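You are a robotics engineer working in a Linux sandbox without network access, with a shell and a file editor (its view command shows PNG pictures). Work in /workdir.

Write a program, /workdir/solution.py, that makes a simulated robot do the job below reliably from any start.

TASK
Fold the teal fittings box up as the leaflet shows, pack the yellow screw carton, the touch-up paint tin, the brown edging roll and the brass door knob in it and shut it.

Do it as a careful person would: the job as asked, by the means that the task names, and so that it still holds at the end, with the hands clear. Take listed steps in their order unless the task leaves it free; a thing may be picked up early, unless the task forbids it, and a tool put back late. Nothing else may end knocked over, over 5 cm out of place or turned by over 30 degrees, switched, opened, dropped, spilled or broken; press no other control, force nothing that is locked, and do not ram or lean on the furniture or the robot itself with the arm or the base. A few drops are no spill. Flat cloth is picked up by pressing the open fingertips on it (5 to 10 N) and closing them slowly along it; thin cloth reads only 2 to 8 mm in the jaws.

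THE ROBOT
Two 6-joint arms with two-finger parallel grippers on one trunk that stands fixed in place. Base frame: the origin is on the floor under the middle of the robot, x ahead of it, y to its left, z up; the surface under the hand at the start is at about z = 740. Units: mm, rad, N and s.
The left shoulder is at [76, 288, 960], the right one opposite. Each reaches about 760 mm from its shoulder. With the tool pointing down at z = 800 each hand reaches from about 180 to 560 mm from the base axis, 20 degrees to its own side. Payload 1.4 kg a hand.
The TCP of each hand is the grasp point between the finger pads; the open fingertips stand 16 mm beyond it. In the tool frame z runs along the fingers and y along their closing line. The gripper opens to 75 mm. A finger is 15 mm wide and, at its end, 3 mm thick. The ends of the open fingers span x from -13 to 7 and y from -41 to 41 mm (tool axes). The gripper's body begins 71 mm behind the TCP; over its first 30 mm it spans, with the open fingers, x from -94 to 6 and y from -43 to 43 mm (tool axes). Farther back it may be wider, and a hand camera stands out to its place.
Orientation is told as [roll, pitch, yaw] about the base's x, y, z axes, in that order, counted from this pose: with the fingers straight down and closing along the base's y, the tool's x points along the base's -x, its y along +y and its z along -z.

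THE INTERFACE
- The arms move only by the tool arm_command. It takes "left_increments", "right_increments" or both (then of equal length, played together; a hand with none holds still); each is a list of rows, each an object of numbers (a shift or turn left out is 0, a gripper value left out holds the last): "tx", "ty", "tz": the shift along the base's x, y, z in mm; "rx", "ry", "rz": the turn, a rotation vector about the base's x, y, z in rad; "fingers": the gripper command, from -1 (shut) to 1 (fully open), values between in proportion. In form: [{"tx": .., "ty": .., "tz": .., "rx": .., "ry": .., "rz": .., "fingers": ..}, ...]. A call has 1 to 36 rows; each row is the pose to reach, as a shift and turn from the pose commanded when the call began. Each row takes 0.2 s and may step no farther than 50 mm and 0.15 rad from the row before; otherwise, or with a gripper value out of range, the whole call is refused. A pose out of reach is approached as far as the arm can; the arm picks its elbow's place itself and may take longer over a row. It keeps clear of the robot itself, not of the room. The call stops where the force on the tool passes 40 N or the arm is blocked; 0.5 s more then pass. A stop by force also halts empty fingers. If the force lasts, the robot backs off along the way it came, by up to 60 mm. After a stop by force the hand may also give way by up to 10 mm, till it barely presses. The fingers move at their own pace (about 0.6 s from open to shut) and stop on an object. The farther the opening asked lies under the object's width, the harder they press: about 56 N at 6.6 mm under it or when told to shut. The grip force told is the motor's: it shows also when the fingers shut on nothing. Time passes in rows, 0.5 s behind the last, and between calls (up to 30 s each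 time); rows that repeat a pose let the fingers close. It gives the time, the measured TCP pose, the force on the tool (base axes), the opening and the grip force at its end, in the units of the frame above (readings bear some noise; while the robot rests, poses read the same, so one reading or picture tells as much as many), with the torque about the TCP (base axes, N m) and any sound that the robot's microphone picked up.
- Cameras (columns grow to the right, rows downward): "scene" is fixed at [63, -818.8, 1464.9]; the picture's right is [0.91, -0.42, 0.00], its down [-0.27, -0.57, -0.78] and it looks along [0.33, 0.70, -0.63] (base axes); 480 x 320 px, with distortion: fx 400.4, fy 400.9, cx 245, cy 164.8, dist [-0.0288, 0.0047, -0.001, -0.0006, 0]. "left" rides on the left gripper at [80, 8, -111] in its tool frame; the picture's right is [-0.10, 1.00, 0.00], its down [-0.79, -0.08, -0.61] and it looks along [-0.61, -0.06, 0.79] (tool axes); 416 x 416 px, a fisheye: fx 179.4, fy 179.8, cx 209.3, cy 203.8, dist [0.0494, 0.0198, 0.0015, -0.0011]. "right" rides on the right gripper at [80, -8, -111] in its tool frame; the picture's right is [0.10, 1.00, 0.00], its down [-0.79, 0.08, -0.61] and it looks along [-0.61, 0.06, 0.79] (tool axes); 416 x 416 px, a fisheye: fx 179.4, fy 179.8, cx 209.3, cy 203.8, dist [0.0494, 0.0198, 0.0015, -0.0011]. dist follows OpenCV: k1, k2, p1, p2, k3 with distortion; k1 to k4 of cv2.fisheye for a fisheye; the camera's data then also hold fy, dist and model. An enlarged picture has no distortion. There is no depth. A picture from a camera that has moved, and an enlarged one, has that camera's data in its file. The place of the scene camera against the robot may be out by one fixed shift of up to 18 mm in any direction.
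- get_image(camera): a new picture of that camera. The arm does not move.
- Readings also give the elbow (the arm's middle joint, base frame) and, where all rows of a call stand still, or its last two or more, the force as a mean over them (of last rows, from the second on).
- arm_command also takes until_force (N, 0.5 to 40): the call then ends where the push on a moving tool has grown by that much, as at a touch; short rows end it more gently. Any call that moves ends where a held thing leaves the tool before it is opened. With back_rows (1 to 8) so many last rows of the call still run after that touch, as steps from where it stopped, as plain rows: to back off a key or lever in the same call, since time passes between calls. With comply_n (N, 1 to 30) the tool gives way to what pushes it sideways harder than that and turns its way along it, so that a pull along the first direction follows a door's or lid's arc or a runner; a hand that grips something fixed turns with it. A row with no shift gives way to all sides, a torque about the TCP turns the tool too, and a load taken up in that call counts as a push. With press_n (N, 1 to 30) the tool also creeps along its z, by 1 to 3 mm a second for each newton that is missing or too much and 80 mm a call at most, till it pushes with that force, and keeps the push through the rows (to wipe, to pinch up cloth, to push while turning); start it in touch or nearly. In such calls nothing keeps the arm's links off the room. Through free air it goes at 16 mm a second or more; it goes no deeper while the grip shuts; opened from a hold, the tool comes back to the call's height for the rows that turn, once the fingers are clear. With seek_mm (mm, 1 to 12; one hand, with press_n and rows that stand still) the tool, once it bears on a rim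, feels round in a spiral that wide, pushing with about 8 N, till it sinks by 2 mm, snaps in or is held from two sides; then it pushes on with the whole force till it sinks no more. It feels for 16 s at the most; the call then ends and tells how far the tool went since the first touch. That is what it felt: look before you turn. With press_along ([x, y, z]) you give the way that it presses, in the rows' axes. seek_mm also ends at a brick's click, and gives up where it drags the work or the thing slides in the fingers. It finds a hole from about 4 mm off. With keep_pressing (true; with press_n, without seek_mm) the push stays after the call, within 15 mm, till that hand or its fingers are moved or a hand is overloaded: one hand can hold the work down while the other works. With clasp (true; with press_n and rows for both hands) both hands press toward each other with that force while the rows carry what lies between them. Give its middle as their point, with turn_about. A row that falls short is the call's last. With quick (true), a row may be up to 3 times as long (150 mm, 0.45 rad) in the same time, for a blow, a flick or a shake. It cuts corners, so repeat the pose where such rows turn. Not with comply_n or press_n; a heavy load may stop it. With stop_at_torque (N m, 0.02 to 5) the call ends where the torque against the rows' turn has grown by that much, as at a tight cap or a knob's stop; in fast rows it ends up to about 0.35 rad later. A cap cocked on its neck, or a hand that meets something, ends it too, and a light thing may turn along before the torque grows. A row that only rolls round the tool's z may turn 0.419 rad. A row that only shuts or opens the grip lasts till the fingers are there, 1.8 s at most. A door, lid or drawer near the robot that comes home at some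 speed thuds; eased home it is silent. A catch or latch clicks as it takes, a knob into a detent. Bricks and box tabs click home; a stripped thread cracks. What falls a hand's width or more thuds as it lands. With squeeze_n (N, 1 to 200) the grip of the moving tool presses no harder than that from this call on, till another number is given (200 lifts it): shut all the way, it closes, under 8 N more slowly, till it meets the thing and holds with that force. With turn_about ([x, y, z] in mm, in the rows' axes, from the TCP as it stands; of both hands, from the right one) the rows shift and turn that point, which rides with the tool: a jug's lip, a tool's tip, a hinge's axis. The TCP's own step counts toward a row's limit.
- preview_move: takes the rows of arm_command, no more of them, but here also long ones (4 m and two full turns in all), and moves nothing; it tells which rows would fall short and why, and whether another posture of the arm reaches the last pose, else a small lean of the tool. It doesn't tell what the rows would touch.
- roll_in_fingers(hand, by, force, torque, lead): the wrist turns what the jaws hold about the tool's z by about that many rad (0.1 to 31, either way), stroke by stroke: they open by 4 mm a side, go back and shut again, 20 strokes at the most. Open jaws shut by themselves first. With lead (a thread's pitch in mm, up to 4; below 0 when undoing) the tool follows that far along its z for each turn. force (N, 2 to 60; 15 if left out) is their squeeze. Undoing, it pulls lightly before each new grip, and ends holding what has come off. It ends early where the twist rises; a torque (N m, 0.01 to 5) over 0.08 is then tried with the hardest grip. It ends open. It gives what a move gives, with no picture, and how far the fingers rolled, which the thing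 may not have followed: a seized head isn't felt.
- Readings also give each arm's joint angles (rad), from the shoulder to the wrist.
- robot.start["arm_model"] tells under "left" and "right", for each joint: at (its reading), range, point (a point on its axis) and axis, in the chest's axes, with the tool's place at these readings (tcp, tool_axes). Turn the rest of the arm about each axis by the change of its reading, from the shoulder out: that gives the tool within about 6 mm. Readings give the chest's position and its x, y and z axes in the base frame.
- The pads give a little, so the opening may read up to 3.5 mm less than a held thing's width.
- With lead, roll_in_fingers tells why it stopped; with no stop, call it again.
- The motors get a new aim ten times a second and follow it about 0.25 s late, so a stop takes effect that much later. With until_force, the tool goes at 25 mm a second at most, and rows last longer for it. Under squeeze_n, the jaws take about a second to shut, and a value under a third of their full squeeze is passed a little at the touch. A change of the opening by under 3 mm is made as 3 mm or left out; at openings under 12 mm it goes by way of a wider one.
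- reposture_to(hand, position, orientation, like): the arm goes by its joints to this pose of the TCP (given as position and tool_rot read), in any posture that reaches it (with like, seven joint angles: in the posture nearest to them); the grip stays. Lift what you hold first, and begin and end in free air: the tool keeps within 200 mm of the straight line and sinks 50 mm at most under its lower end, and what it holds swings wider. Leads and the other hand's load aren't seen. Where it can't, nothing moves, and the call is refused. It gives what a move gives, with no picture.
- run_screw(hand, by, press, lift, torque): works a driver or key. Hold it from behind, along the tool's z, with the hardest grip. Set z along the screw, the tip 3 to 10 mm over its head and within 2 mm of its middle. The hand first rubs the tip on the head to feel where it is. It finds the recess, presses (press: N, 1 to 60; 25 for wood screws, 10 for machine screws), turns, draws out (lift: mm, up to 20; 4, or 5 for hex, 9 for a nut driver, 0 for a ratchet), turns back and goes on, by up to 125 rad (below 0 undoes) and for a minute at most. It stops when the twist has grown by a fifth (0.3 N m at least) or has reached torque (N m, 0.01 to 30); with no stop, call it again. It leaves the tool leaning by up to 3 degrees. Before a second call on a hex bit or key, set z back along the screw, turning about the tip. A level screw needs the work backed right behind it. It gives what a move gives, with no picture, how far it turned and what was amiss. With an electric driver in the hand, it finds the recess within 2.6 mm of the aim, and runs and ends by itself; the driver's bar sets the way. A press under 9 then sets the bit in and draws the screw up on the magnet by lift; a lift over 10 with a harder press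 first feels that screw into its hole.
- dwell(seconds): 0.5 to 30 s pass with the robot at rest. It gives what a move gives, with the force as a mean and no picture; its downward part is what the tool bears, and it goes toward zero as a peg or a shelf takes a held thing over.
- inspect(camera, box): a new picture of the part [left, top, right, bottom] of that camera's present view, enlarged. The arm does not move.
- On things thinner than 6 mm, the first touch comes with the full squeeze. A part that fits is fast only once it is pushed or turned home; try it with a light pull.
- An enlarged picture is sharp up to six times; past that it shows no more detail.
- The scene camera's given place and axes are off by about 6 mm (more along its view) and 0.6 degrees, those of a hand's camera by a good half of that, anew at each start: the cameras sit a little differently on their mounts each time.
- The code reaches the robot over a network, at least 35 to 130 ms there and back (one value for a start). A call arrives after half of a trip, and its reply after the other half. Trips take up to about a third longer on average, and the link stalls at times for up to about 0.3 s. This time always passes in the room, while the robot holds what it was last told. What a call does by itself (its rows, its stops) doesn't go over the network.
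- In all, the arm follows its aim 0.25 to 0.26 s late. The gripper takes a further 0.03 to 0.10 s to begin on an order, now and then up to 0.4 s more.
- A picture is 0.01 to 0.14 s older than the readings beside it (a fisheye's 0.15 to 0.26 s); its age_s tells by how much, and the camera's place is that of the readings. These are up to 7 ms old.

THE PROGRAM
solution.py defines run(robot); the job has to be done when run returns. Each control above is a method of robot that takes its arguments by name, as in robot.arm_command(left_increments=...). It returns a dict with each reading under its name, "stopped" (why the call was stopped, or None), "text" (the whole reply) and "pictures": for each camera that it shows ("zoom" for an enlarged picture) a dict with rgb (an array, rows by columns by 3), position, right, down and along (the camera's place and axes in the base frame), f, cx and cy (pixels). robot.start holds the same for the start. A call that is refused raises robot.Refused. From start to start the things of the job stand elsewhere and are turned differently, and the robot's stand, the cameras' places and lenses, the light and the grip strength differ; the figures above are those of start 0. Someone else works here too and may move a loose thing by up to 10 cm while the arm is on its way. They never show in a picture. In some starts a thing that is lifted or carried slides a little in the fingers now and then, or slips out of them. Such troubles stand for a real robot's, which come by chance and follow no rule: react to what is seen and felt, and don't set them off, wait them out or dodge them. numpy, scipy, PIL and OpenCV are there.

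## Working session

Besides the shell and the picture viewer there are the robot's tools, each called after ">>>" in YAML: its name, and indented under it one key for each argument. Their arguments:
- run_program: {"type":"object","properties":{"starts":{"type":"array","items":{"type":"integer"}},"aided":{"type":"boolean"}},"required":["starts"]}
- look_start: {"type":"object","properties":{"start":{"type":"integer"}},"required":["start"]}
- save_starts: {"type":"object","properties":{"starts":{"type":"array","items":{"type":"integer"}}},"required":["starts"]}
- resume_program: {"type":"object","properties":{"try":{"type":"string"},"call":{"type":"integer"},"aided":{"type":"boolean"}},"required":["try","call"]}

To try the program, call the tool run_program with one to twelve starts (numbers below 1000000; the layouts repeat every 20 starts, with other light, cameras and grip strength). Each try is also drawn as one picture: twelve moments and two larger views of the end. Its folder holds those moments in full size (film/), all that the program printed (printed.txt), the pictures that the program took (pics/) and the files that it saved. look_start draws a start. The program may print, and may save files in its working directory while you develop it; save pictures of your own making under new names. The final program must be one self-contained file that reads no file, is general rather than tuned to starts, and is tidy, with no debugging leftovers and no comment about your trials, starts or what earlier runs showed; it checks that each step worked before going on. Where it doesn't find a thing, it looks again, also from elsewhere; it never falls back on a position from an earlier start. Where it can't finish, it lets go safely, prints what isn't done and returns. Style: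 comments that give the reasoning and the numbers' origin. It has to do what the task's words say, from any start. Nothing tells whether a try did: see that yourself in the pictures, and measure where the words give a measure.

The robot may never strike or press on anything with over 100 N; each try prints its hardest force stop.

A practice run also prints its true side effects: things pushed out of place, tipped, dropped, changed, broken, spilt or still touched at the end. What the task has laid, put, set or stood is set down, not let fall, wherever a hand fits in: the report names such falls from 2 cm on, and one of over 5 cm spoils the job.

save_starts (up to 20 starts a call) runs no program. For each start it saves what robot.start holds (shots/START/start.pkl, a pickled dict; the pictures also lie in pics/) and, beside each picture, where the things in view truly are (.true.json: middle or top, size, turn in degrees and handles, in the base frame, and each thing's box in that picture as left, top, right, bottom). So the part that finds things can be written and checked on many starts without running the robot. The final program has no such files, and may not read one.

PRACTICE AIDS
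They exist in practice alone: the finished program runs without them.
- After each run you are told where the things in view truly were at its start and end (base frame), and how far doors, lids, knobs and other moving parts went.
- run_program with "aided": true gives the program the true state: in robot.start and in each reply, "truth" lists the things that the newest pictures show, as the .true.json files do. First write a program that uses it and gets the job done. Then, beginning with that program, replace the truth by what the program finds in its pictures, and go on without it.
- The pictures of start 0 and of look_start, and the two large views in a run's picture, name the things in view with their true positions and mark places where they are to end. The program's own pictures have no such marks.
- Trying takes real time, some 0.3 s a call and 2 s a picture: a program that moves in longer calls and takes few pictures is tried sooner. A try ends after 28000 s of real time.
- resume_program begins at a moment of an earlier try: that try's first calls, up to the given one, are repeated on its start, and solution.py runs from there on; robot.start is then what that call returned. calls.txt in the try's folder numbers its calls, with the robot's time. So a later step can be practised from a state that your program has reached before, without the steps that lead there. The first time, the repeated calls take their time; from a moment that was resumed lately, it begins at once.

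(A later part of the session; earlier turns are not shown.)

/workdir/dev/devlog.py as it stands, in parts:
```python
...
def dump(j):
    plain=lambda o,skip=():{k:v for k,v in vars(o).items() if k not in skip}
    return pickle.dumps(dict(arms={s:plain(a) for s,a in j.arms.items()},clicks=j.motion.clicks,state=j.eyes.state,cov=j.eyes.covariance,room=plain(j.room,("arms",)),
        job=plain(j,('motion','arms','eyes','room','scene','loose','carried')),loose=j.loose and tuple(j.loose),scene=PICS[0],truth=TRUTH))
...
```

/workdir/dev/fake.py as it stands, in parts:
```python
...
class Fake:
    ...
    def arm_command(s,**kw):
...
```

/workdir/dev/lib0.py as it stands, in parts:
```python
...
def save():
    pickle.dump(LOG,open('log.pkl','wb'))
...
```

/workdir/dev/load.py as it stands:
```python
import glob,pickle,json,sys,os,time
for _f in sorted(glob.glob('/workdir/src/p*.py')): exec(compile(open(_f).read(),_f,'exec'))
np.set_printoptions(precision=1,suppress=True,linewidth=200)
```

```bash
cd /workdir; cat src/p5_room.py; cat src/p2_arm.py
```

```text
# ---------------------------------------------------------------- the things to pack

def yellowness(view):
    return np.clip(((view.rgb[..., 1] - view.rgb[..., 2]) / (view.rgb.sum(-1) + 30) - 0.08) / 0.08, 0, 1)


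def tealness(view):
    return np.clip(-view.warmth / 0.15, 0, 1)


def brownness(view):
    red, green, _ = np.moveaxis(cv2.GaussianBlur(view.rgb, (0, 0), 0.7), -1, 0)
    return np.clip(((red - green) / (red + green + 1) - 0.12) / 0.06, 0, 1)


def lightness(view):
    return np.log(view.rgb[..., 1] + 10)


def drabness(view):
    """Neither teal nor yellow."""
    return (1 - tealness(view)) * (1 - yellowness(view))


def teal_lightness(view):
    """The tin's lid is a paler teal than the card."""
    teal = view.warmth < -0.05
    return np.where(teal, lightness(view), np.median(lightness(view)[teal]))


# A thing shows by a colour: on a face at a height, with half-sizes (one if round) and a hole, and some way
# down its sides.  The least contrast that counts is some 60 % of what a good picture gives.
Mark = namedtuple('Mark', 'colour height half hole skirt least')
# Its mark from afar, from close by and in the box, the width that is gripped, and its place in the box (u, v).
Thing = namedtuple('Thing', 'far near boxed width slot')
CARTON = Mark(yellowness, 24, (31, 21), 0, 24, 0.55)
TIN = Mark(tealness, 30, (21,), 0, 4, 0.5)
KNOB = Mark(yellowness, 19, (16,), 0, 4, 0.5)
ROLL_FACE = Mark(brownness, 22, (27,), 0, 22, 0.2)
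THINGS = {
    'screw carton': Thing(CARTON, CARTON, CARTON, 42, (31, 45)),
    'paint tin': Thing(TIN, TIN, TIN._replace(colour=teal_lightness, least=0.42), 42, (-27, 40)),
    # The roll is nearly the table's colour, but its core is a light ring.
    'edging roll': Thing(ROLL_FACE, Mark(lightness, 22, (15,), 12, 0, 0.2),
                         ROLL_FACE._replace(colour=drabness, least=0.45), 54, (33, -42)),
    'door knob': Thing(KNOB, KNOB, KNOB, 32, (-25, -42)),
}


def mark_pattern(mark, yaw, drift, cell):
    """Weights that give the mean colour on the mark less the mean around it; drift is where its foot appears."""
    around = np.arange(-60, 61, cell)
    inside = np.zeros((len(around),) * 2, np.float32)
    for part in np.linspace(0, mark.skirt / mark.height, 6):
        x, y = around[None] - part * drift[0], around[:, None] - part * drift[1]
        if len(mark.half) == 1:
            depth = mark.half[0] - np.hypot(x, y)
        else:
            depth = np.minimum(mark.half[0] - abs(x * cosd(yaw) + y * sind(yaw)),
                               mark.half[1] - abs(y * cosd(yaw) - x * sind(yaw)))
        inside = np.maximum(inside, np.clip(depth / cell + 0.5, 0, 1))
    inside *= np.hypot(around[None], around[:, None]) >= mark.hole
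    border = 2 * int((4 if mark.hole else 10) / cell) + 1
    rim = cv2.dilate(inside, cv2.getStructuringElement(cv2.MORPH_ELLIPSE, (border, border))) - inside
    return (inside / inside.sum() - rim / rim.sum()).astype(np.float32)


def best_match(seen, mark, xs, ys, yaws, drift=(0, 0), allowed=True):
    yaws = yaws if len(mark.half) > 1 else [0]
    scores = np.array([cv2.filter2D(seen.astype(np.float32), -1, mark_pattern(mark, yaw, drift, xs[1] - xs[0]))
                       for yaw in yaws]) * allowed
    turn, row, column = np.unravel_index(scores.argmax(), scores.shape)
    return np.array([xs[column], ys[row], yaws[turn]], float), scores.max()


def pinpoint(mark, view, near, floor=0):
    """The mark's place within 32 mm of where it is thought to be, and its contrast, from one close picture."""
    around = np.arange(-90, 91)
    xs, ys = near[0] + around, near[1] + around
    points = ground(xs, ys, floor + mark.height)
    seen = view.sample(mark.colour(view), points)
    drift = (view.eye[:2] - near[:2]) * mark.height / (view.eye[2] - TABLE - floor)
    allowed = np.hypot(around[None], around[:, None]) < 32
    place, _ = best_match(seen, mark, xs, ys, np.arange(0, 180, 12), drift, allowed)
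    return best_match(seen, mark, xs, ys, place[2] + np.arange(-8, 9, 2), drift, allowed)


def spot(thing, views, allowed):
    """The thing's place on the whole table, or None; steep, near views count most, and the best has to confirm it."""
    points = ground(MAP_X, MAP_Y, thing.far.height)
    weights = np.array([view.in_sight(points) * (view.eye[2] - TABLE) ** 2 / norm(points - view.eye) ** 4
                        for view in views])
    seen = np.array([view.sample(thing.far.colour(view), points) for view in views])
    seen = (seen * weights).sum(0) / (weights.sum(0) + 1e-8)
    found = []
    for _ in range(4):
        guess, contrast = best_match(seen, thing.far, MAP_X, MAP_Y, np.arange(0, 180, 15), allowed=allowed)
        around = norm(points[..., :2] - guess[:2]) < 40
        place, close_contrast = pinpoint(thing.near, views[weights[:, around].min(1).argmax()], guess)
        found.append((contrast / thing.far.least + close_contrast / thing.near.least, place))
        allowed = allowed & ~around
    score, place = max(found, key=lambda candidate: candidate[0])
    return place if score > 2 else None


# ---------------------------------------------------------------- keeping clear

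# The hand as balls in the fingertips' frame: x, y, z, radius, and the share of the opening added to y.
HAND = np.array([(x, y * k, z, radius, share * k) for x, y, z, radius, share in (
    (0, 0, -8, 8, 0.5), (-30, 4, -42, 12, 0.5), (-4, 6, -45, 11, 0.5), (-4, 11, -78, 12, 0.5), (-84, 10, -82, 12, 0.5),
    (-91, 43, -124, 12, 0), (-3, 55, -113, 12, 0), (-47, 50, -118, 12, 0)) for k in (1, -1)]
                + [(-47, 0, -150, 38, 0), (-47, 0, -217, 55, 0),
                   (86, 0, -135, 22, 0), (50, 0, -151, 10, 0), (20, 0, -158, 10, 0)])
FINGER_BALLS = 6
# The robot keeps its hands off its mounting block (front, top) and the arms' feet (radius, top), as preview_move tells.
BLOCK, COLUMN, OWN_MARGIN = (160, 860), (56, 1015), 10
ARMS_APART = 25                             # two hands' readings can be out against each other by 20 mm
THING_RADIUS, TALLEST = 34, 30              # an upright cylinder that stands for any of the things
AMPLE = 20                                  # mm of clearance past which more is no better


def hand_centres(gap):
    return HAND[:, :3] + np.outer(HAND[:, 4], [0, gap, 0])


def balls(side, poses, gap):
    """Centres and radii of balls that hold the hand, the wrist's motor and the forearm, and the joint angles.

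    The robot refuses a move at which these balls of its two arms are about to touch, as preview_move tells."""
    joints = solve(side, poses)
    _, pivots, axes = chain(side, joints)
    hand = apply(poses, hand_centres(gap))
    motor = pivots[..., 4:5, :] + 65 * axes[..., 4:5, :]
    forearm = pivots[..., 3:4, :] + np.linspace(0, 1, 5)[:, None] * (pivots[..., 2:3, :] - pivots[..., 3:4, :])
    return np.concatenate([hand, motor, forearm], -2), np.r_[HAND[:, 3], 36, 60, [38] * 4], joints


def gap_between(centres, radii, others, other_radii):
    """Least distance between two sets of balls, for each of a stack of the first."""
    distances = norm(centres[..., :, None, :] - others[..., None, :, :])
    return (distances - radii[:, None] - other_radii).min((-1, -2))


def off_body(points):
    """Distance from the block and the feet."""
    x, y, z = np.moveaxis(points, -1, 0)
    beside = np.array([x - BLOCK[0], np.hypot(x - 60, abs(y) - FOOT) - COLUMN[0]])
    above = np.array([z - BLOCK[1], z - COLUMN[1]])
    return (np.hypot(np.maximum(beside, 0), np.maximum(above, 0)) + np.minimum(np.maximum(beside, above), 0)).min(0)


def cell_of(points):
    return tuple(np.clip((points[..., k] - axis[0]) / CELL + 0.5, 0, len(axis) - 1).astype(int)
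                 for k, axis in ((1, MAP_Y), (0, MAP_X)))


class Room:
    """What stands on the table, and where the table ends."""

    def __init__(self, arms):
        self.arms = arms
        self.free = np.full((len(MAP_Y), len(MAP_X)), 200.0)    # distance to anything that must stay untouched
        self.bare = self.free                                   # distance to anything that isn't bare table
        self.charted = False
        self.edge = (0, 0)                                      # the near edge, as x = a y + b
        self.things = {}                                        # name: x, y, yaw
        self.barred = []                                        # (side, pose) that the robot would not go to

    def chart(self, views, box):
        """Table is what shows as wood from several sides; what never does, beyond the near edge, stands on it."""
        points = ground(MAP_X, MAP_Y, 0)
        seen = np.array([card_or_wood(view.sample(view.warmth, points)) for view in views])
        sight = np.array([view.in_sight(points) for view in views])
        wood = ((seen < 0) & sight).sum(0) >= np.maximum(0.4 * sight.sum(0), 1)
        blank = np.isfinite(box.depth(np.array([400, 0, 1e5]), points.reshape(-1, 3) - [400, 0, 1e5]))
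        table = cv2.morphologyEx((wood | blank.reshape(wood.shape)).astype(np.uint8), cv2.MORPH_OPEN, np.ones((5, 5)))
        rows = abs(MAP_Y) < 450
        ys, xs = MAP_Y[rows], MAP_X[table[rows].argmax(1)]
        slope = np.median((xs[100:] - xs[:-100]) / (100 * CELL))
        self.edge = slope, np.median(xs - slope * ys)
        self.bare = CELL * distance_transform_edt(cv2.morphologyEx(table, cv2.MORPH_CLOSE, np.ones((3, 3))))
        # Patches narrower than 60 mm are the things to pack, their shadows and the table's joints.
        taken = ((table == 0) & (self.inside_edge(points) > 120)).astype(np.uint8)
        self.free = CELL * distance_transform_edt(cv2.morphologyEx(taken, cv2.MORPH_OPEN, np.ones((15, 15))) == 0)

    def distance(self, points, things=()):
        """From the fixtures, and from these things."""
        return np.min([self.free[cell_of(points)]]
                      + [norm(points[..., :2] - self.things[name][:2]) - THING_RADIUS for name in things], 0)

    def inside_edge(self, points):
        return points[..., 0] - np.polyval(self.edge, points[..., 1])

    def clearance(self, side, poses, gap=40, things=()):
        """The tightest margin at each pose, in mm; a joint's last rad counts as 150 mm."""
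        centres, radii, joints = balls(side, poses, gap)
        z = centres[..., 2]
        # The robot's own limits go by what its joints read, not by where the hand truly is.
        joints = joints - self.arms[side].errors[:6]
        margins = [150 * (np.minimum(joints - JOINT_LOW, JOINT_HIGH - joints) - 0.05),
                   180 * (1 - np.cos(joints[..., 2:3] - 0.24)) - 13,    # a stretched arm is read least well
                   off_body(apply(chain(side, joints)[0], hand_centres(gap))) - HAND[:, 3] - OWN_MARGIN,
                   off_body(centres[..., :len(HAND), :]) - HAND[:, 3],
                   2 * (z - radii - TABLE)[..., FINGER_BALLS:],
                   np.maximum(self.distance(centres), z - TABLE - 280) - radii - 8]
        margins += [np.maximum(norm(centres[..., :2] - self.things[name][:2]) - THING_RADIUS, z - TABLE - TALLEST)
                    - radii for name in things]
        margins += [norm(centres - balls(side, pose, gap)[0]).max(-1, keepdims=True) / 2 - 16
                    for barred_side, pose in self.barred if barred_side == side]
        return np.concatenate(margins, -1).min(-1)


# ---------------------------------------------------------------- the arms

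# The arm's model (robot.start["arm_model"]) as links and axes, from the foot out.
LINKS = [shift(60, 0, 960), shift(20, 0, 0), shift(0, 0, 264) @ rot(1, -90),
         shift(245, 0, 60) @ rot(1, 90), shift(0, 0, -74), np.eye(4)]
FLANGE = shift(-44, 0, -166.3) @ DOWN @ TIP
AXES = [2, 1, 1, 1, 0, 2]
FOOT = 300
# The joints' ranges; the elbow is also kept from going straight and from folding onto itself.
JOINT_LOW = np.array([-2.58, -1.53, 0.45, -4.67, -1.53, -2.05])
JOINT_HIGH = np.array([2.58, 2.05, 2.88, -1.61, 1.53, 2.05])
REACH = 512                                 # from the shoulder to the wrist, with the elbow near its limit
# Measured on the arm: how far each joint trails its command through friction (rad),
# how stiff it is (N m / rad), and the rough masses (kg) that sag the links.
FRICTION = np.array([3.8, 16, 9.5, 11.5, 9.5, 8]) / 1000
STIFFNESS = np.array([80, 80, 80, 20, 10, 10])
MASSES = np.array([1.24, 0.85, 0.46, 0.35, 0.7])
NO_PUSH = (0, 0, 0)
EMPTY_JAWS = 0.9                            # shut fingers read less; the pads give, so 3 mm of card reads about 2

# A way-point: the pose, the opening (None keeps it, 0 grips) and the force to exert.
Way = namedtuple('Way', 'pose gap push', defaults=(None, NO_PUSH))


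def chain(side, joints):
    """Fingertip pose, and a point on and the direction of each joint's axis."""
    pose, points, axes = shift(0, FOOT * side, 0), [], []
    for i, (link, axis) in enumerate(zip(LINKS, AXES)):
        pose = pose @ link @ rot(axis, np.degrees(joints[..., i]))
        points.append(pose[..., :3, 3])
        axes.append(pose[..., :3, axis])
    return pose @ FLANGE, np.stack(points, -2), np.stack(axes, -2)


def solve(side, pose, reach=np.inf):
    """Joint angles for fingertip poses, elbow up.

    The wrist stops at the reach; without one, a pose too far away shows as an elbow past its limit."""
    wrist = pose @ np.linalg.inv(FLANGE)
    x, y, z = np.moveaxis(wrist[..., :3, 3] - [60, FOOT * side, 960], -1, 0)
    swing = np.arctan2(y, x)
    local = rot(2, -np.degrees(swing)) @ wrist
    pitch = np.arctan2(local[..., 0, 2], local[..., 2, 2])
    roll = np.arcsin(np.clip(-local[..., 1, 2], -1, 1))
    spin = np.arctan2(local[..., 1, 0], local[..., 1, 1])
    x, z = np.hypot(x, y) - 20 + 74 * np.sin(pitch), z + 74 * np.cos(pitch)
    x, z = np.array([x, z]) * np.minimum(1, reach / np.hypot(x, z))
    upper, fore, span = 264, np.hypot(245, 60), np.hypot(x, z)
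    cosine = (upper ** 2 + span ** 2 - fore ** 2) / (2 * upper * span)
    shoulder = np.arctan2(x, z) - np.arccos(np.clip(cosine, -1, 1))
    elbow = np.arctan2(x - upper * np.sin(shoulder), z - upper * np.cos(shoulder)) - shoulder + np.arctan2(60, 245)
    too_far = np.maximum(span - upper - fore, 0)
    return np.stack([swing, shoulder, elbow - too_far / 100, pitch - shoulder - elbow, roll, spin], -1)


def sag_torques(side, joints):
    """What the arm's own weight puts on each joint (N m)."""
    tip, points, axes = chain(side, joints)
    centres = np.array([points[1:3].mean(0), points[2:4].mean(0), points[3:5].mean(0), points[4],
                        apply(tip, [-44, 0, -116])])
    return np.array([np.cross(centres[max(j - 1, 0):] - points[j], [0, 0, -9.81]) @ axes[j] @ MASSES[max(j - 1, 0):]
                     for j in range(6)]) / 1000


def rows_between(start, end, step, turn):
    slide, twist = difference(start, end)
    return max(norm(slide) / step, np.degrees(norm(twist)) / turn)


class Arm:
    """One arm.  Its joints truly stand at their reading plus an error that Eyes estimates."""

    def __init__(self, side):
        self.side, self.name = side, SIDE_NAME[side]
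        self.errors = np.zeros(21)          # see error_terms
        self.gap = 75.0
        self.push = np.zeros(3)
        self.sense = np.zeros(6)            # which way each joint last turned, -1 to 1
        self.bias = np.zeros(6)             # what settling has added to the commands
        self.in_step = False                # whether the commanded pose is known exactly
        self.joints = self.wanted = self.command = self.width = None

    def read(self, reply):
        rotation = Rotation.from_euler('xyz', reply[self.name + '_tool_rot']).as_matrix()
        self.joints = solve(self.side, make_pose(rotation, reply[self.name + '_position']) @ DOWN @ TIP)
        self.width = reply[self.name + '_gripper_width']

    def restart(self):
        """After a stop both arms go on from about where they stand."""
        self.wanted, self.command = self.joints, chain(self.side, self.joints)[0]
        self.push, self.bias, self.in_step = np.zeros(3), np.zeros(6), False

    def error_terms(self, joints):
        """Joint errors per unit of: 6 offsets, 6 backlashes, 3 flexes and 6 leftovers at this pose."""
        return np.hstack([np.eye(6), np.diag(self.sense), np.diag(sag_torques(self.side, joints))[:, 2:5], np.eye(6)])

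    def true_joints(self, joints):
        return joints + self.error_terms(joints) @ self.errors

    def tip(self):
        return chain(self.side, self.true_joints(self.joints))[0]

    def aim(self):
        return chain(self.side, self.true_joints(self.wanted))[0]

    def lag(self):
        return self.tip()[:3, 3] - self.aim()[:3, 3]

    def steer(self, pose, push):
        """The pose to command so that the fingertips come to this one, or as near as they can, and exert this force."""
        true = solve(self.side, pose, REACH)
        joints = np.clip(true - self.error_terms(true) @ self.errors, JOINT_LOW, JOINT_HIGH)
        self.sense = np.clip(self.sense + (joints - self.wanted) / 0.0015, -1, 1)
        self.wanted = joints
        tip, points, axes = chain(self.side, joints)
        torque = np.cross(axes, tip[:3, 3] - points) @ push / 1000
        command = joints + FRICTION * self.sense + self.bias + torque / STIFFNESS
        return chain(self.side, np.clip(command, JOINT_LOW, JOINT_HIGH))[0]


class Motion:
    """Turns way-points into the robot's rows."""

    def __init__(self, robot):
        self.robot = robot
        self.arms = {side: Arm(side) for side in (LEFT, RIGHT)}
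        self.clicks = 0
        self.note(robot.start)
        for arm in self.arms.values():
            arm.restart()
            arm.gap = arm.width

    def note(self, reply):
        for arm in self.arms.values():
            arm.read(reply)
        self.clicks += reply['text'].count('click')

    def call(self, name, **arguments):
        try:
            reply = getattr(self.robot, name)(**arguments)
        except self.robot.Refused as refusal:
            raise Trouble(f'{name} was refused: {refusal}') from None
        if 'left_position' in reply:
            self.note(reply)
        return reply

    def get_in_step(self, arm):
        """Rows count from the commanded pose, which only reposture_to sets outright."""
        tcp = chain(arm.side, arm.wanted)[0] @ TCP @ DOWN
        self.call('reposture_to', hand=arm.name, position=tcp[:3, 3].tolist(),
                  orientation=Rotation.from_matrix(tcp[:3, :3]).as_euler('xyz').tolist())
        arm.command, arm.in_step = chain(arm.side, arm.wanted)[0], True

    def move(self, plan, step=25, turn=6, hold=0, squeeze=None):
        """Run the way-points of one or both arms, in rows of at most step mm, turn degrees and 4 N."""
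        plan = {arm: [ways] if isinstance(ways, Way) else ways for arm, ways in plan.items()}
        last = {arm: arm.aim() for arm in plan}
        rows = []
        for i in range(max(map(len, plan.values()))):
            goals = {arm: ways[min(i, len(ways) - 1)] for arm, ways in plan.items()}
            count = max(max(1, rows_between(last[arm], way.pose, step, turn), norm(way.push - arm.push) / 4)
                        for arm, way in goals.items())
            for left in range(int(np.ceil(count - 1e-6)), 0, -1):
                row = {}
                for arm, way in goals.items():
                    last[arm] = blend(last[arm], way.pose, 1 / left)
                    arm.push = arm.push + (way.push - arm.push) / left
                    if way.gap is not None:
                        gap = arm.gap or arm.width
                        arm.gap = way.gap and gap + (way.gap - gap) / left
                    row[arm] = arm.steer(last[arm], arm.push), None if way.gap is None else arm.gap
                rows.append(row)
        self.send(rows + rows[-1:] * hold, squeeze)

    def send(self, rows, squeeze=None, resumes=2):
        gripping = [arm.name for arm in self.arms.values()
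                    if arm.gap == 0 and arm.width > EMPTY_JAWS and rows[-1].get(arm, (None, None))[1] is None]
        # Friction and force terms lengthen some rows; split those that near the robot's limits.
        queue, last = [], {arm: arm.command for arm in rows[0]}
        for row in rows:
            count = 1 + int(max(rows_between(last[arm] @ TCP, pose @ TCP, 49, 8.4) for arm, (pose, _) in row.items()))
            queue += [{arm: (blend(last[arm], pose, (k + 1) / count), gap) for arm, (pose, gap) in row.items()}
                      for k in range(count)]
            last = {arm: pose for arm, (pose, _) in row.items()}
        for first in range(0, len(queue), 36):
            arguments = {} if squeeze is None else {'squeeze_n': squeeze}
            for arm in last:
                increments = arguments[arm.name + '_increments'] = []
                for row in queue[first:first + 36]:
                    pose, gap = row[arm]
                    values = np.concatenate(difference(arm.command @ TCP, pose @ TCP)).tolist()
                    increments.append(dict(zip(('tx', 'ty', 'tz', 'rx', 'ry', 'rz'), values)))
                    if gap is not None:
                        increments[-1]['fingers'] = float(np.clip(gap / 37.5 - 1, -1, 1))
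                arm.command = pose
            reply = self.call('arm_command', **arguments)
            # A springy panel that brushes both fingers also counts as held, but it does no harm when that leaves them.
            parted = re.search(r'row (\d+) \((\w+) hand\): the held thing left', reply['stopped'] or '')
            if parted and parted[2] not in gripping and resumes:
                commands = {arm: (arm.command, None) for arm in self.arms.values()}
                for arm in self.arms.values():
                    arm.command, arm.in_step = chain(arm.side, arm.joints)[0], False
                rest = queue[min(first + int(parted[1]), len(queue)) - 1:]
                return self.send([{**commands, **row} for row in rest], squeeze, resumes - 1)
            if reply['stopped'] or 'out of reach' in reply['text']:
                barred = [(arm.side, arm.aim()) for arm in last if f'{arm.name} hand out of reach' in reply['text']]
                for arm in self.arms.values():
                    arm.restart()
                raise Trouble(reply['stopped'] or 'a pose was out of reach', barred)

    def settle(self, arm, within=2.2):
        """Creep up on the aim by what the readings say is missing."""
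        for _ in range(2):
            if norm(arm.lag()) < within:
                return
            missing = arm.wanted - arm.joints
            missing[abs(missing) < 0.001] = 0
            sense = np.where(missing, np.sign(missing), arm.sense)
            command = solve(arm.side, arm.command) + 0.8 * (missing + FRICTION * (sense - arm.sense))
            arm.sense, arm.bias = sense, np.clip(command - arm.wanted - FRICTION * sense, -0.02, 0.02)
            self.send([{arm: (chain(arm.side, command)[0], None)}])
```

```bash
cd /workdir; cat dev/off.py | head -80; cat dev/inside.py | head -40; tail -60 runs/080_start200/calls.txt | cut -c1-150
```

```text
"""views of an unaided run, rebuilt from its saved pictures"""
sys_argv=__import__('sys').argv; __import__('sys').argv=['x']
exec(open('/workdir/dev/tv.py').read())
from PIL import Image
class Off:
    def __init__(s,run):
        s.dir=f'/workdir/runs/{run}/pics'; st=pickle.load(open(f'/workdir/shots/{run.split("start")[1]}/start.pkl','rb'))
        s.gains={c:white_balance(p) for c,p in st['pictures'].items()}; s.on={}
        for side in (1,-1):
            a=Arm(side); a.read(st); s.on[side]=View(st['pictures'][a.name],s.gains[a.name],a).on_tip
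        s.names=sorted(os.path.basename(f)[:-4] for f in glob.glob(s.dir+'/*.png'))
    def view(s,n):
        name=[x for x in s.names if int(x[:3])==n][0]; cam=name[4:]
        p=json.load(open(f'{s.dir}/{name}.json')); p['rgb']=np.array(Image.open(f'{s.dir}/{name}.png').convert('RGB')); a=None
        if cam in('left','right'):
            a=Arm(1 if cam=='left' else -1)
            R=Rotation.from_matrix(np.c_[p['right'],p['down'],p['along']]).as_matrix()
            a.joints=solve(a.side,make_pose(R,p['position'])@np.linalg.inv(s.on[a.side]))
        v=View(p,s.gains[cam.replace('zoom','scene')],a); v.n=n; return v
    def numbers(s): return [int(x[:3]) for x in s.names]
    def calibrate(s):
        V=[s.view(n) for n in s.numbers()[3:30]]; E=Eyes({k:Arm(k) for k in(1,-1)})
        z=[i for i,v in enumerate(V) if v.side is None][0]; V,scene=V[:z],V[z]
        k=[i for i in range(1,len(V)) if V[i].side==1 and V[i-1].side==-1][0]; high=V[:k]
        E.aim(high); E.expect_place(E.search(high,np.arange(-180,180,6)),35)
        for v in high: E.admit([v]); E.fit([v],WIDE_REACHES)
        for side in(1,-1):
            for v in V[k:]:
                if v.side==side: E.admit([v]); E.fit([v])
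            E.fit_mount([v for v in V if v.side==side])
        E.admit([scene]+high); E.fit([scene],WIDE_REACHES); return E
def spy(E,V,slack,loose=NONE_LOOSE):
    got={}; ag=Eyes.agrees
    def f(views):
        got['box']=E.box; got['tally']=[v.outline_tally(E.box).tolist() for v in views]; got['state']=E.state.copy(); return ag(E,views)
    E.agrees=f; got['ok']=E.track(V,slack,loose)
    for v in V: v.correct(got['state'])
    return got
"""final truth of aided runs: python3 dev/inside.py 072"""
exec(open('/workdir/dev/load.py').read())
for run in sorted(glob.glob(f'/workdir/runs/{sys.argv[1]}_*')):
    T,P=pickle.load(open(run+'/tracks.pkl','rb')); out=[]
    CK=pickle.load(open(run+'/ck.pkl','rb')); n=[n for n,(w,_) in sorted(CK.items()) if w.startswith('shut')]
    if not n: print(run[-3:],'no shut'); continue
    for name in ('yellow screw carton','touch-up paint tin','brown edging roll','brass door knob'):
        # last picture at which the thing's truth changed
        last=None
        for k in sorted(P):
            t=P[k][3]
            if name in t and (last is None or t[name] is not last[0] and t[name]!=last[0]): last=(t[name],t['teal fittings box'])
        b=last[1]; B=table_pose(*b['centre'][:2],b['yaw']+90); out.append(apply(np.linalg.inv(B),last[0]['centre']).round().astype(int).tolist())
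    print(run[-3:],*out)
558 1028.0 s arm_command
559 1029.2 s arm_command
560 1032.4 s arm_command
561 1039.2 s arm_command
562 1039.3 s get_image
563 1040.1 s arm_command
564 1040.9 s arm_command
565 1043.3 s arm_command
566 1046.0 s arm_command
567 1046.1 s get_image
568 1049.7 s arm_command
569 1049.7 s get_image
570 1050.7 s arm_command
571 1051.5 s arm_command
572 1052.7 s arm_command
573 1056.1 s arm_command
574 1060.3 s arm_command
575 1060.3 s get_image
576 1061.1 s arm_command
577 1061.9 s arm_command
578 1064.3 s arm_command
579 1066.9 s arm_command
580 1067.0 s get_image
581 1071.0 s arm_command
582 1074.5 s arm_command
583 1074.5 s get_image
584 1075.8 s arm_command
585 1077.4 s arm_command
586 1079.8 s arm_command
587 1079.8 s get_image
588 1079.9 s get_image
589 1080.0 s inspect
590 1081.9 s arm_command
591 1085.8 s arm_command
592 1092.0 s arm_command
593 1092.0 s get_image
594 1093.7 s arm_command
595 1097.5 s arm_command
596 1097.5 s get_image
597 1105.4 s arm_command
598 1107.6 s arm_command
599 1107.6 s get_image
600 1108.7 s arm_command
601 1109.5 s arm_command
602 1110.4 s arm_command
603 1111.2 s arm_command
604 1113.2 s arm_command
605 1115.2 s arm_command
606 1117.0 s arm_command
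607 1118.5 s arm_command
608 1129.1 s dwell
609 1131.3 s arm_command
610 1135.9 s arm_command
611 1139.3 s arm_command
612 1140.9 s arm_command
613 1147.0 s arm_command
614 1151.0 s arm_command
615 1151.1 s get_image
616 1151.2 s get_image
617 1151.2 s inspect
```

```bash
cd /workdir; cat > dev/ends.py <<'EOF'
"""python3 dev/ends.py 080 out.png: per run the last picture over the open box (after the 4th put) and the end views"""
import sys,glob,os
from PIL import Image, ImageDraw
runs=sorted(glob.glob(f'/workdir/runs/{sys.argv[1]}_*'))
if len(sys.argv)>3: runs=[r for r in runs if r[-3:] in sys.argv[3:]]
W=Image.new('RGB',(2*(330+450),330*((len(runs)+1)//2)),'white')
for i,r in enumerate(runs):
    names=sorted(os.path.basename(f)[:-4] for f in glob.glob(r+'/pics/*.png'))
    # the pictures of the hand over the box: the last run of 'right right right' followed by 'right', 'left'
    seq=[n[4:] for n in names]
    k=max(j for j in range(len(seq)-5) if seq[j:j+5]==['right','right','right','right','left'] or seq[j:j+5]==['right','right','right','left','right'] )
    cal=[l.split() for l in open(r+'/calls.txt')]
    k=k+2 if seq[k+3]=='right' else k+1
    a=Image.open(f'{r}/pics/{names[k]}.png').crop((58,0,358,300)).resize((330,330))
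    f=Image.open(r+'/film.png'); b=f.crop((640,600,1280,1000)).resize((528,330)).crop((39,0,489,330))
    x,y=(i%2)*780,(i//2)*330
    W.paste(a,(x,y)); W.paste(b,(x+330,y)); ImageDraw.Draw(W).text((x+4,y+4),r[-3:]+' '+names[k],fill='red')
W.save(sys.argv[2])
EOF
python3 dev/ends.py 080 /tmp/ends_a.png 200 201 202 203 205 206; python3 dev/ends.py 080 /tmp/ends_b.png 207 208 209 210 211
```

```text
(no output)
```

View /tmp/ends_a.png

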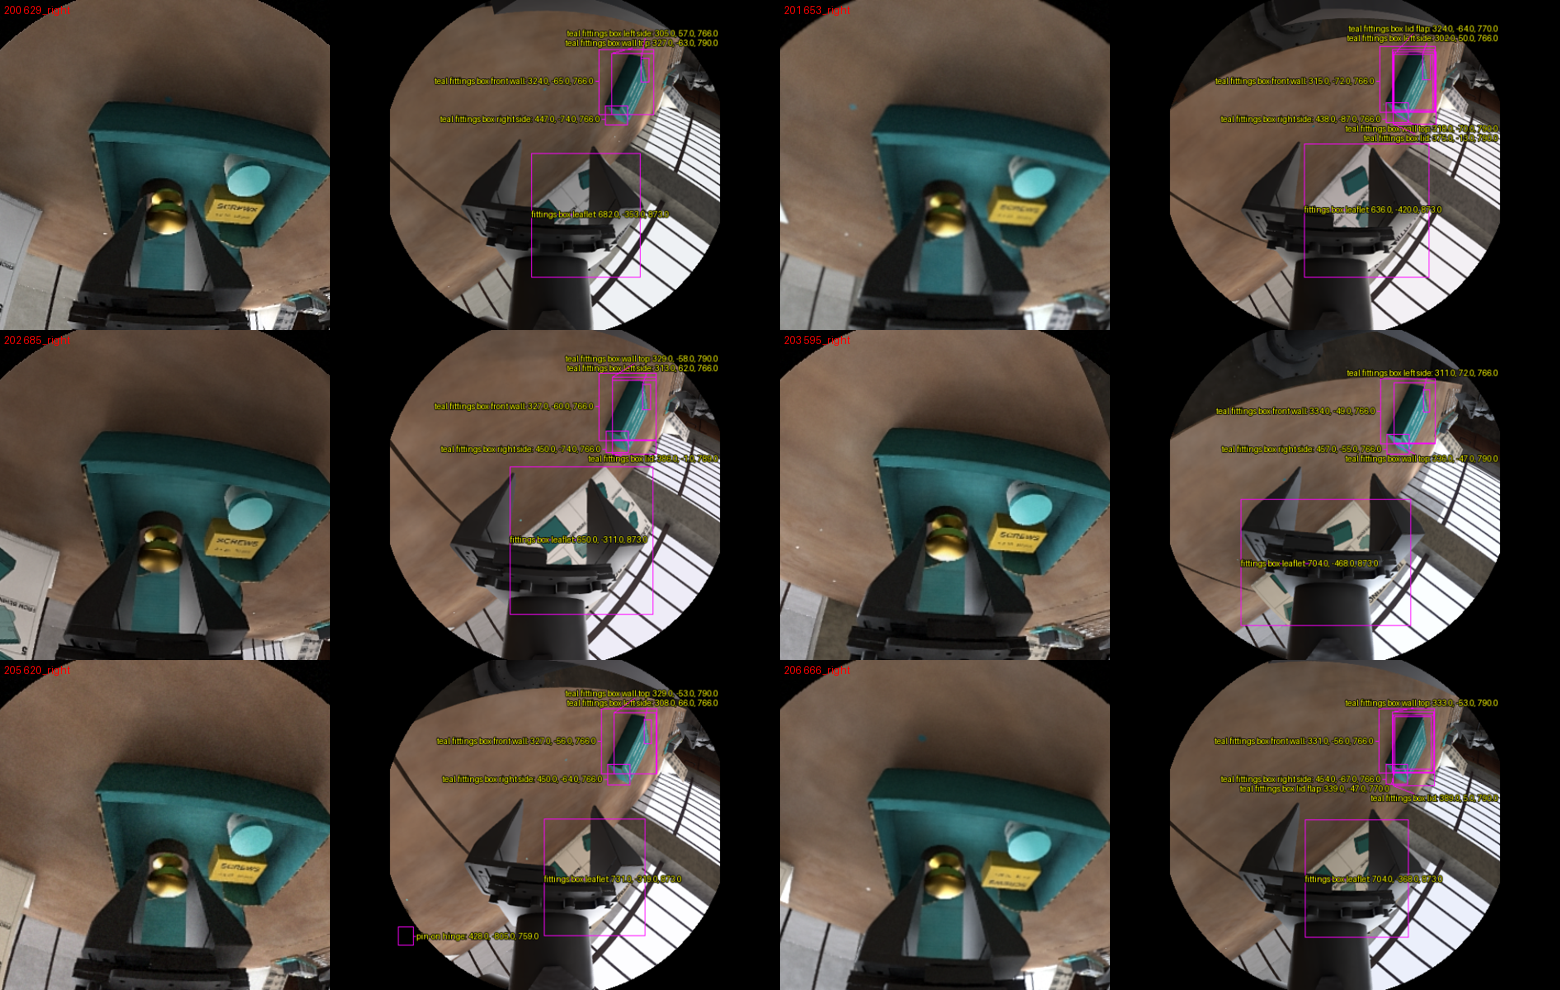

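```bash
cd /workdir; cat > dev/ends.py <<'EOF'
"""python3 dev/ends.py 080 out.png: per run the last picture over the open box (after the 4th put) and the end views"""
import sys,glob,os
from PIL import Image, ImageDraw
runs=sorted(glob.glob(f'/workdir/runs/{sys.argv[1]}_*'))
if len(sys.argv)>3: runs=[r for r in runs if r[-3:] in sys.argv[3:]]
S=260
W=Image.new('RGB',(2*(3*S),S*((len(runs)+1)//2)),'white')
for i,r in enumerate(runs):
    names=sorted(os.path.basename(f)[:-4] for f in glob.glob(r+'/pics/*.png'))
    seq=[n[4:] for n in names]
    k=max(j for j in range(len(seq)-5) if seq[j:j+5]==['right','right','right','right','left'] or seq[j:j+5]==['right','right','right','left','right'] )
    k=k+3 if seq[k+3]=='right' else k+2
    a=Image.open(f'{r}/pics/{names[k]}.png').crop((100,40,380,320)).resize((S,S))
    b=Image.open(f'{r}/pics/{names[-1]}.png'); b.thumbnail((S,S))
    f=Image.open(sorted(glob.glob(r+'/film/*'))[-1]); c=f.crop((120,0,520,400)).resize((S,S))
    x,y=(i%2)*3*S,(i//2)*S
    W.paste(a,(x,y)); W.paste(b,(x+S,y)); W.paste(c,(x+2*S,y)); ImageDraw.Draw(W).text((x+4,y+4),r[-3:]+' '+names[k],fill='red')
W.save(sys.argv[2])
EOF
python3 dev/ends.py 080 /tmp/ends_a.png
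```

```text
(no output)
```

View /tmp/ends_a.png

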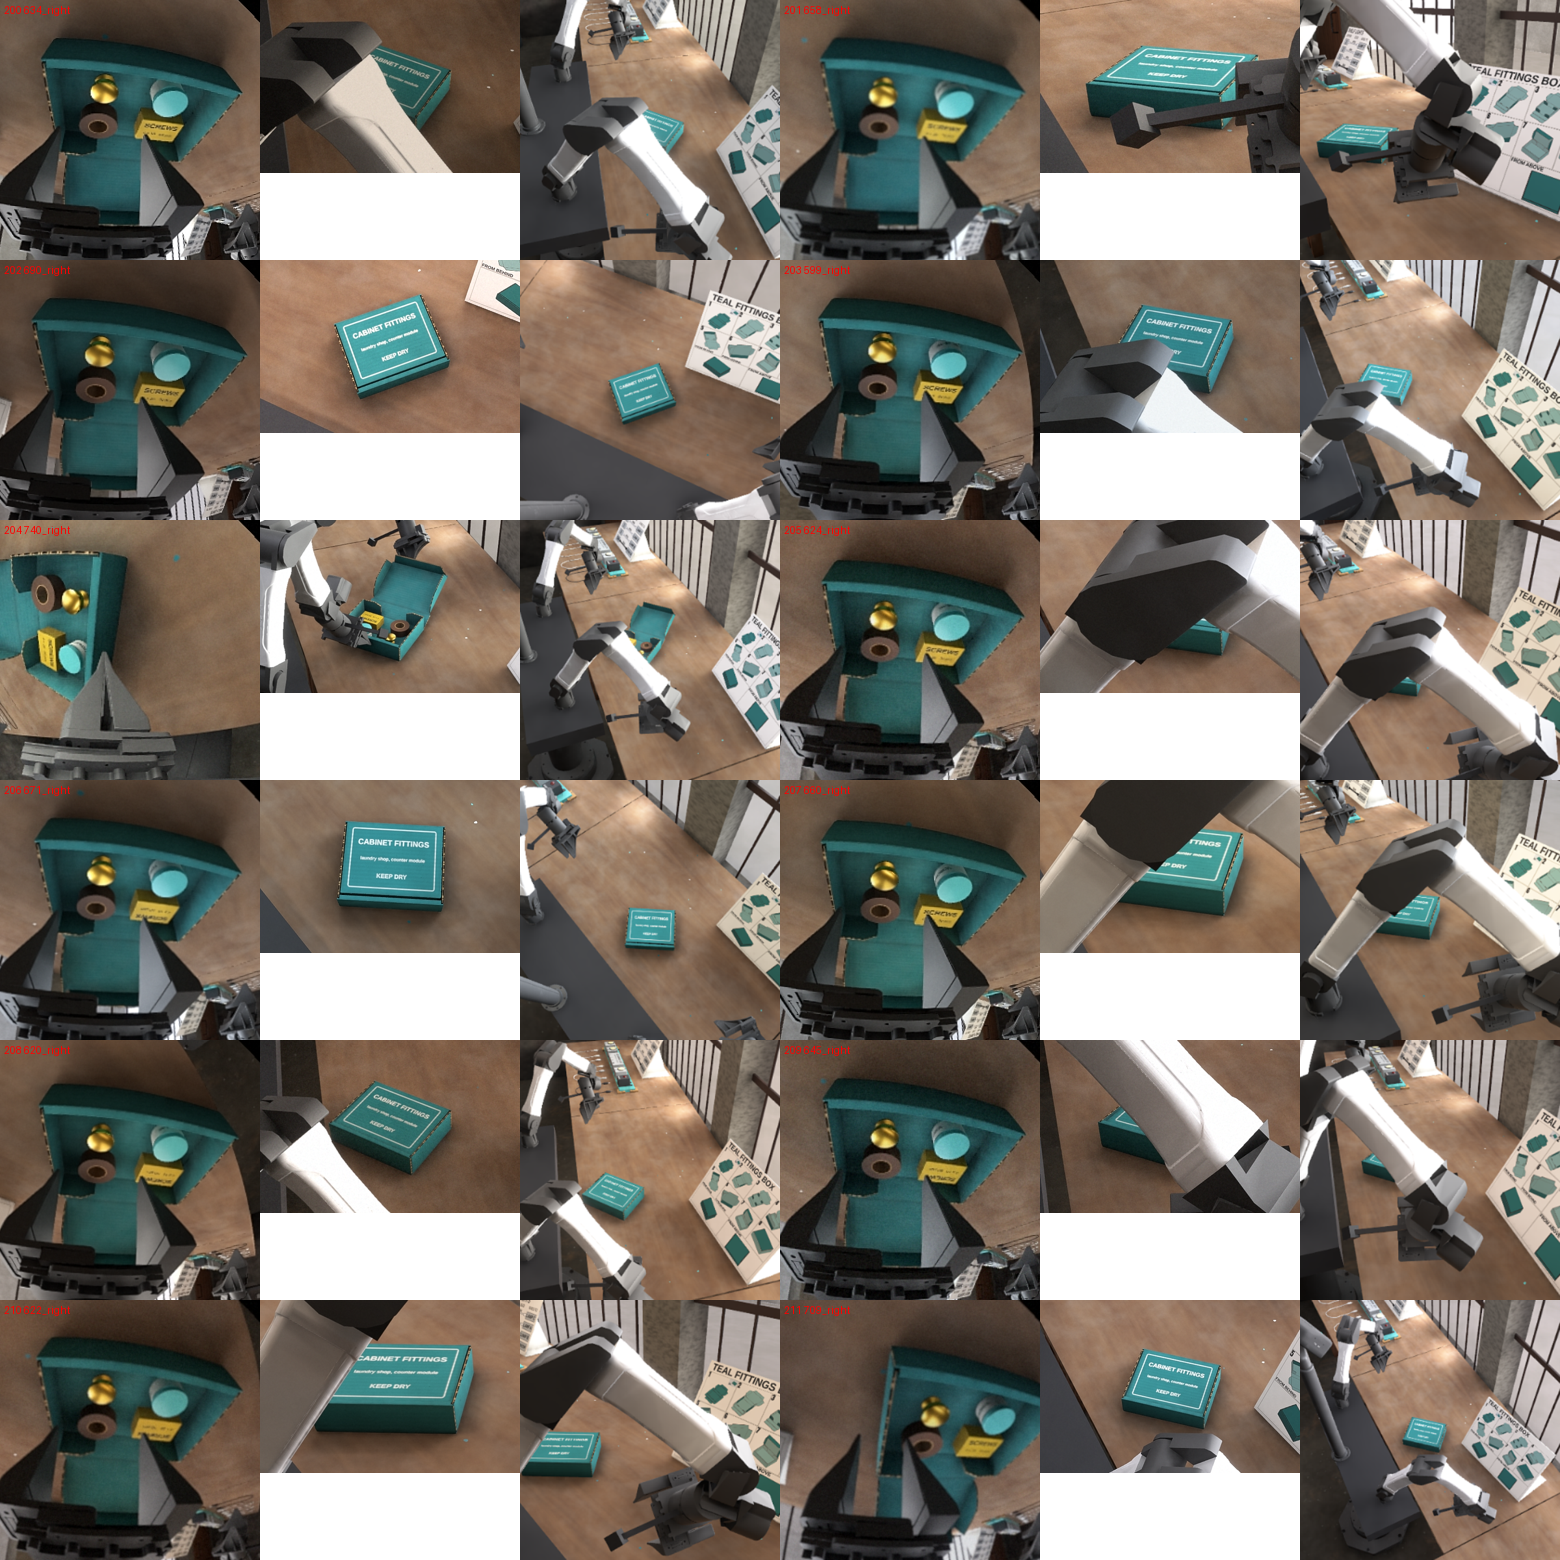

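```bash
cd /workdir; cp solution.py /tmp/solution_080.py; cat runs/080_start204/printed.txt; ls runs/080_start204/pics/*.png | xargs -n1 basename | tail -90 | tr '\n' ' '; echo; grep -n "" runs/080_start204/calls.txt | tail -190 | awk '{print $1,$2,$4}' | sed 's/^[0-9]*://' | tr '\n' ';' | cut -c1-3500; cat src/build.sh
```

```text
locking the front wall: the box has moved
shutting the lid: the box has moved
shutting the lid: the box has moved
shutting the lid: the box has moved
shutting the lid: the box has moved
shutting the lid: the box has moved
shutting the lid: the box has moved
Not done: shutting the lid
512_right.png 513_zoom.png 515_left.png 523_left.png 524_right.png 525_zoom.png 527_left.png 537_left.png 538_right.png 539_zoom.png 542_right.png 547_left.png 548_right.png 549_zoom.png 552_right.png 556_left.png 557_right.png 558_zoom.png 561_right.png 565_left.png 566_right.png 567_zoom.png 569_left.png 577_left.png 578_right.png 579_zoom.png 583_left.png 588_left.png 592_left.png 594_left.png 599_left.png 603_left.png 607_right.png 612_right.png 616_right.png 618_right.png 624_right.png 629_right.png 631_right.png 635_left.png 636_right.png 637_zoom.png 640_right.png 641_left.png 642_zoom.png 647_zoom.png 648_left.png 650_left.png 652_right.png 654_right.png 657_right.png 660_left.png 661_right.png 662_zoom.png 668_zoom.png 669_left.png 671_left.png 673_right.png 675_right.png 678_right.png 681_left.png 682_right.png 683_zoom.png 688_zoom.png 689_left.png 691_left.png 693_right.png 696_right.png 699_right.png 702_left.png 703_right.png 704_zoom.png 709_zoom.png 710_left.png 712_left.png 714_right.png 716_right.png 719_right.png 722_left.png 723_right.png 724_zoom.png 730_zoom.png 731_left.png 733_left.png 735_right.png 737_right.png 740_right.png 743_left.png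 744_right.png 745_zoom.png 
501 932.9 arm_command;502 935.3 arm_command;503 935.3 get_image;504 935.4 get_image;505 935.5 inspect;506 938.4 arm_command;507 939.8 arm_command;508 939.8 get_image;509 941.2 arm_command;510 943.0 arm_command;511 945.4 arm_command;512 945.5 get_image;513 945.5 get_image;514 945.6 inspect;515 949.4 arm_command;516 949.4 get_image;517 950.8 arm_command;518 952.6 arm_command;519 956.0 arm_command;520 966.5 dwell;521 968.7 arm_command;522 970.8 arm_command;523 970.9 get_image;524 971.0 get_image;525 971.0 inspect;526 973.1 arm_command;527 976.8 arm_command;528 979.6 arm_command;529 979.7 get_image;530 980.8 arm_command;531 981.9 arm_command;532 985.1 arm_command;533 990.7 arm_command;534 990.8 get_image;535 991.6 arm_command;536 993.9 arm_command;537 996.7 arm_command;538 996.8 get_image;539 1001.0 arm_command;540 1001.0 get_image;541 1002.0 arm_command;542 1003.2 arm_command;543 1006.5 arm_command;544 1013.3 arm_command;545 1013.4 get_image;546 1014.2 arm_command;547 1016.5 arm_command;548 1019.3 arm_command;549 1019.4 get_image;550 1023.1 arm_command;551 1026.0 arm_command;552 1026.0 get_image;553 1027.0 arm_command;554 1028.2 arm_command;555 1031.3 arm_command;556 1038.1 arm_command;557 1038.2 get_image;558 1039.0 arm_command;559 1041.4 arm_command;560 1044.2 arm_command;561 1044.3 get_image;562 1048.1 arm_command;563 1048.2 get_image;564 1049.2 arm_command;565 1049.9 arm_command;566 1051.1 arm_command;567 1054.4 arm_command;568 1061.2 arm_command;569 1061.3 get_image;570 1062.1 arm_command;571 1062.9 arm_command;572 1065.2 arm_command;573 1068.0 arm_command;574 1068.1 get_image;575 1072.2 arm_command;576 1072.3 get_image;577 1074.0 arm_command;578 1077.7 arm_command;579 1077.8 get_image;580 1077.9 get_image;581 1078.0 inspect;582 1085.7 arm_command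;583 1087.9 arm_command;584 1087.9 get_image;585 1088.0 get_image;586 1088.1 inspect;587 1090.0 arm_command;588 1091.7 arm_command;589 1095.7 arm_command;590 1101.8 arm_command;591 1101.9 inspect;592 1102.0 get_image;593 1106.2 arm_command;594 1106.2 get_image;595 1110.5 arm_command;596 1110.5 get_image;597 1115.1 arm_command;598 1115.1 get_image;599 1119.4 arm_command;600 1125.9 arm_command;601 1126.0 get_image;602 1127.6 arm_command;603 1131.3 arm_command;604 1131.3 get_image;605 1131.5 get_image;606 1131.5 inspect;607 1133.4 arm_command;608 1135.2 arm_command;609 1138.7 arm_command;610 1144.6 arm_command;611 1144.7 inspect;612 1144.7 get_image;613 1148.4 arm_command;614 1148.5 get_image;615 1152.4 arm_command;616 1152.5 get_image;617 1157.0 arm_command;618 1157.1 get_image;619 1161.4 arm_command;620 1167.5 arm_command;621 1167.6 get_image;622 1169.2 arm_command;623 1172.9 arm_command;624 1173.0 get_image;625 1173.1 get_image;626 1173.2 inspect;627 1175.1 arm_command;628 1176.8 arm_command;629 1180.5 arm_command;630 1186.4 arm_command;631 1186.5 inspect;632 1186.6 get_image;633 1190.3 arm_command;634 1190.4 get_image;635 1194.3 arm_command;636 1194.3 get_image;637 1198.7 arm_command;638 1198.7 get_image;639 1203.1 arm_command;640 1209.2 arm_command;641 1209.2 get_image;642 1211.0 arm_command;643 1214.7 arm_command;644 1214.8 get_image;645 1214.9 get_image;646 1215.0 inspect;647 1217.0 arm_command;648 1218.7 arm_command;649 1222.2 arm_command;650 1228.1 arm_command;651 1228.2 inspect;652 1228.3 get_image;653 1232.0 arm_command;654 1232.0 get_image;655 1235.9 arm_command;656 1236.0 get_image;657 1240.3 arm_command;658 1240.4 get_image;659 1244.7 arm_command;660 1250.8 arm_command;661 1250.9 g
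# sh src/build.sh            -> the final program;  sh src/build.sh "override=True" -> with the dev harness
cd /workdir; cat src/p*.py > solution.py; [ $# -gt 0 ] && { cat dev/devlog.py; echo "CFG.update(dict($1))"; } >> solution.py; python3 -m py_compile solution.py
```

```bash
cd /workdir; cat > solution.py <<'EOF'
import pickle, numpy as np
def run(robot):
    log=[]
    def show(tag,r):
        print(tag,r.get('t'),r.get('left_position'),r.get('left_tool_rot'),r.get('left_joint angles'),r.get('left_elbow'),r.get('left_contact_force'))
        log.append((tag,r))
    print(robot.start['text'][:900])
    show('start',robot.start)
    show('pic0',robot.get_image(camera='left'))
    show('dwell',robot.dwell(seconds=3))
    show('pic1',robot.get_image(camera='left'))
    for k in range(5):
        show('move',robot.arm_command(left_increments=[dict(tx=-6,ty=2,tz=6),dict(tx=-12,ty=4,tz=12),dict(tx=-12,ty=4,tz=12)]))
        show('pic',robot.get_image(camera='left'))
    pickle.dump(log,open('log.pkl','wb'))
EOF
```

```text
(no output)
```

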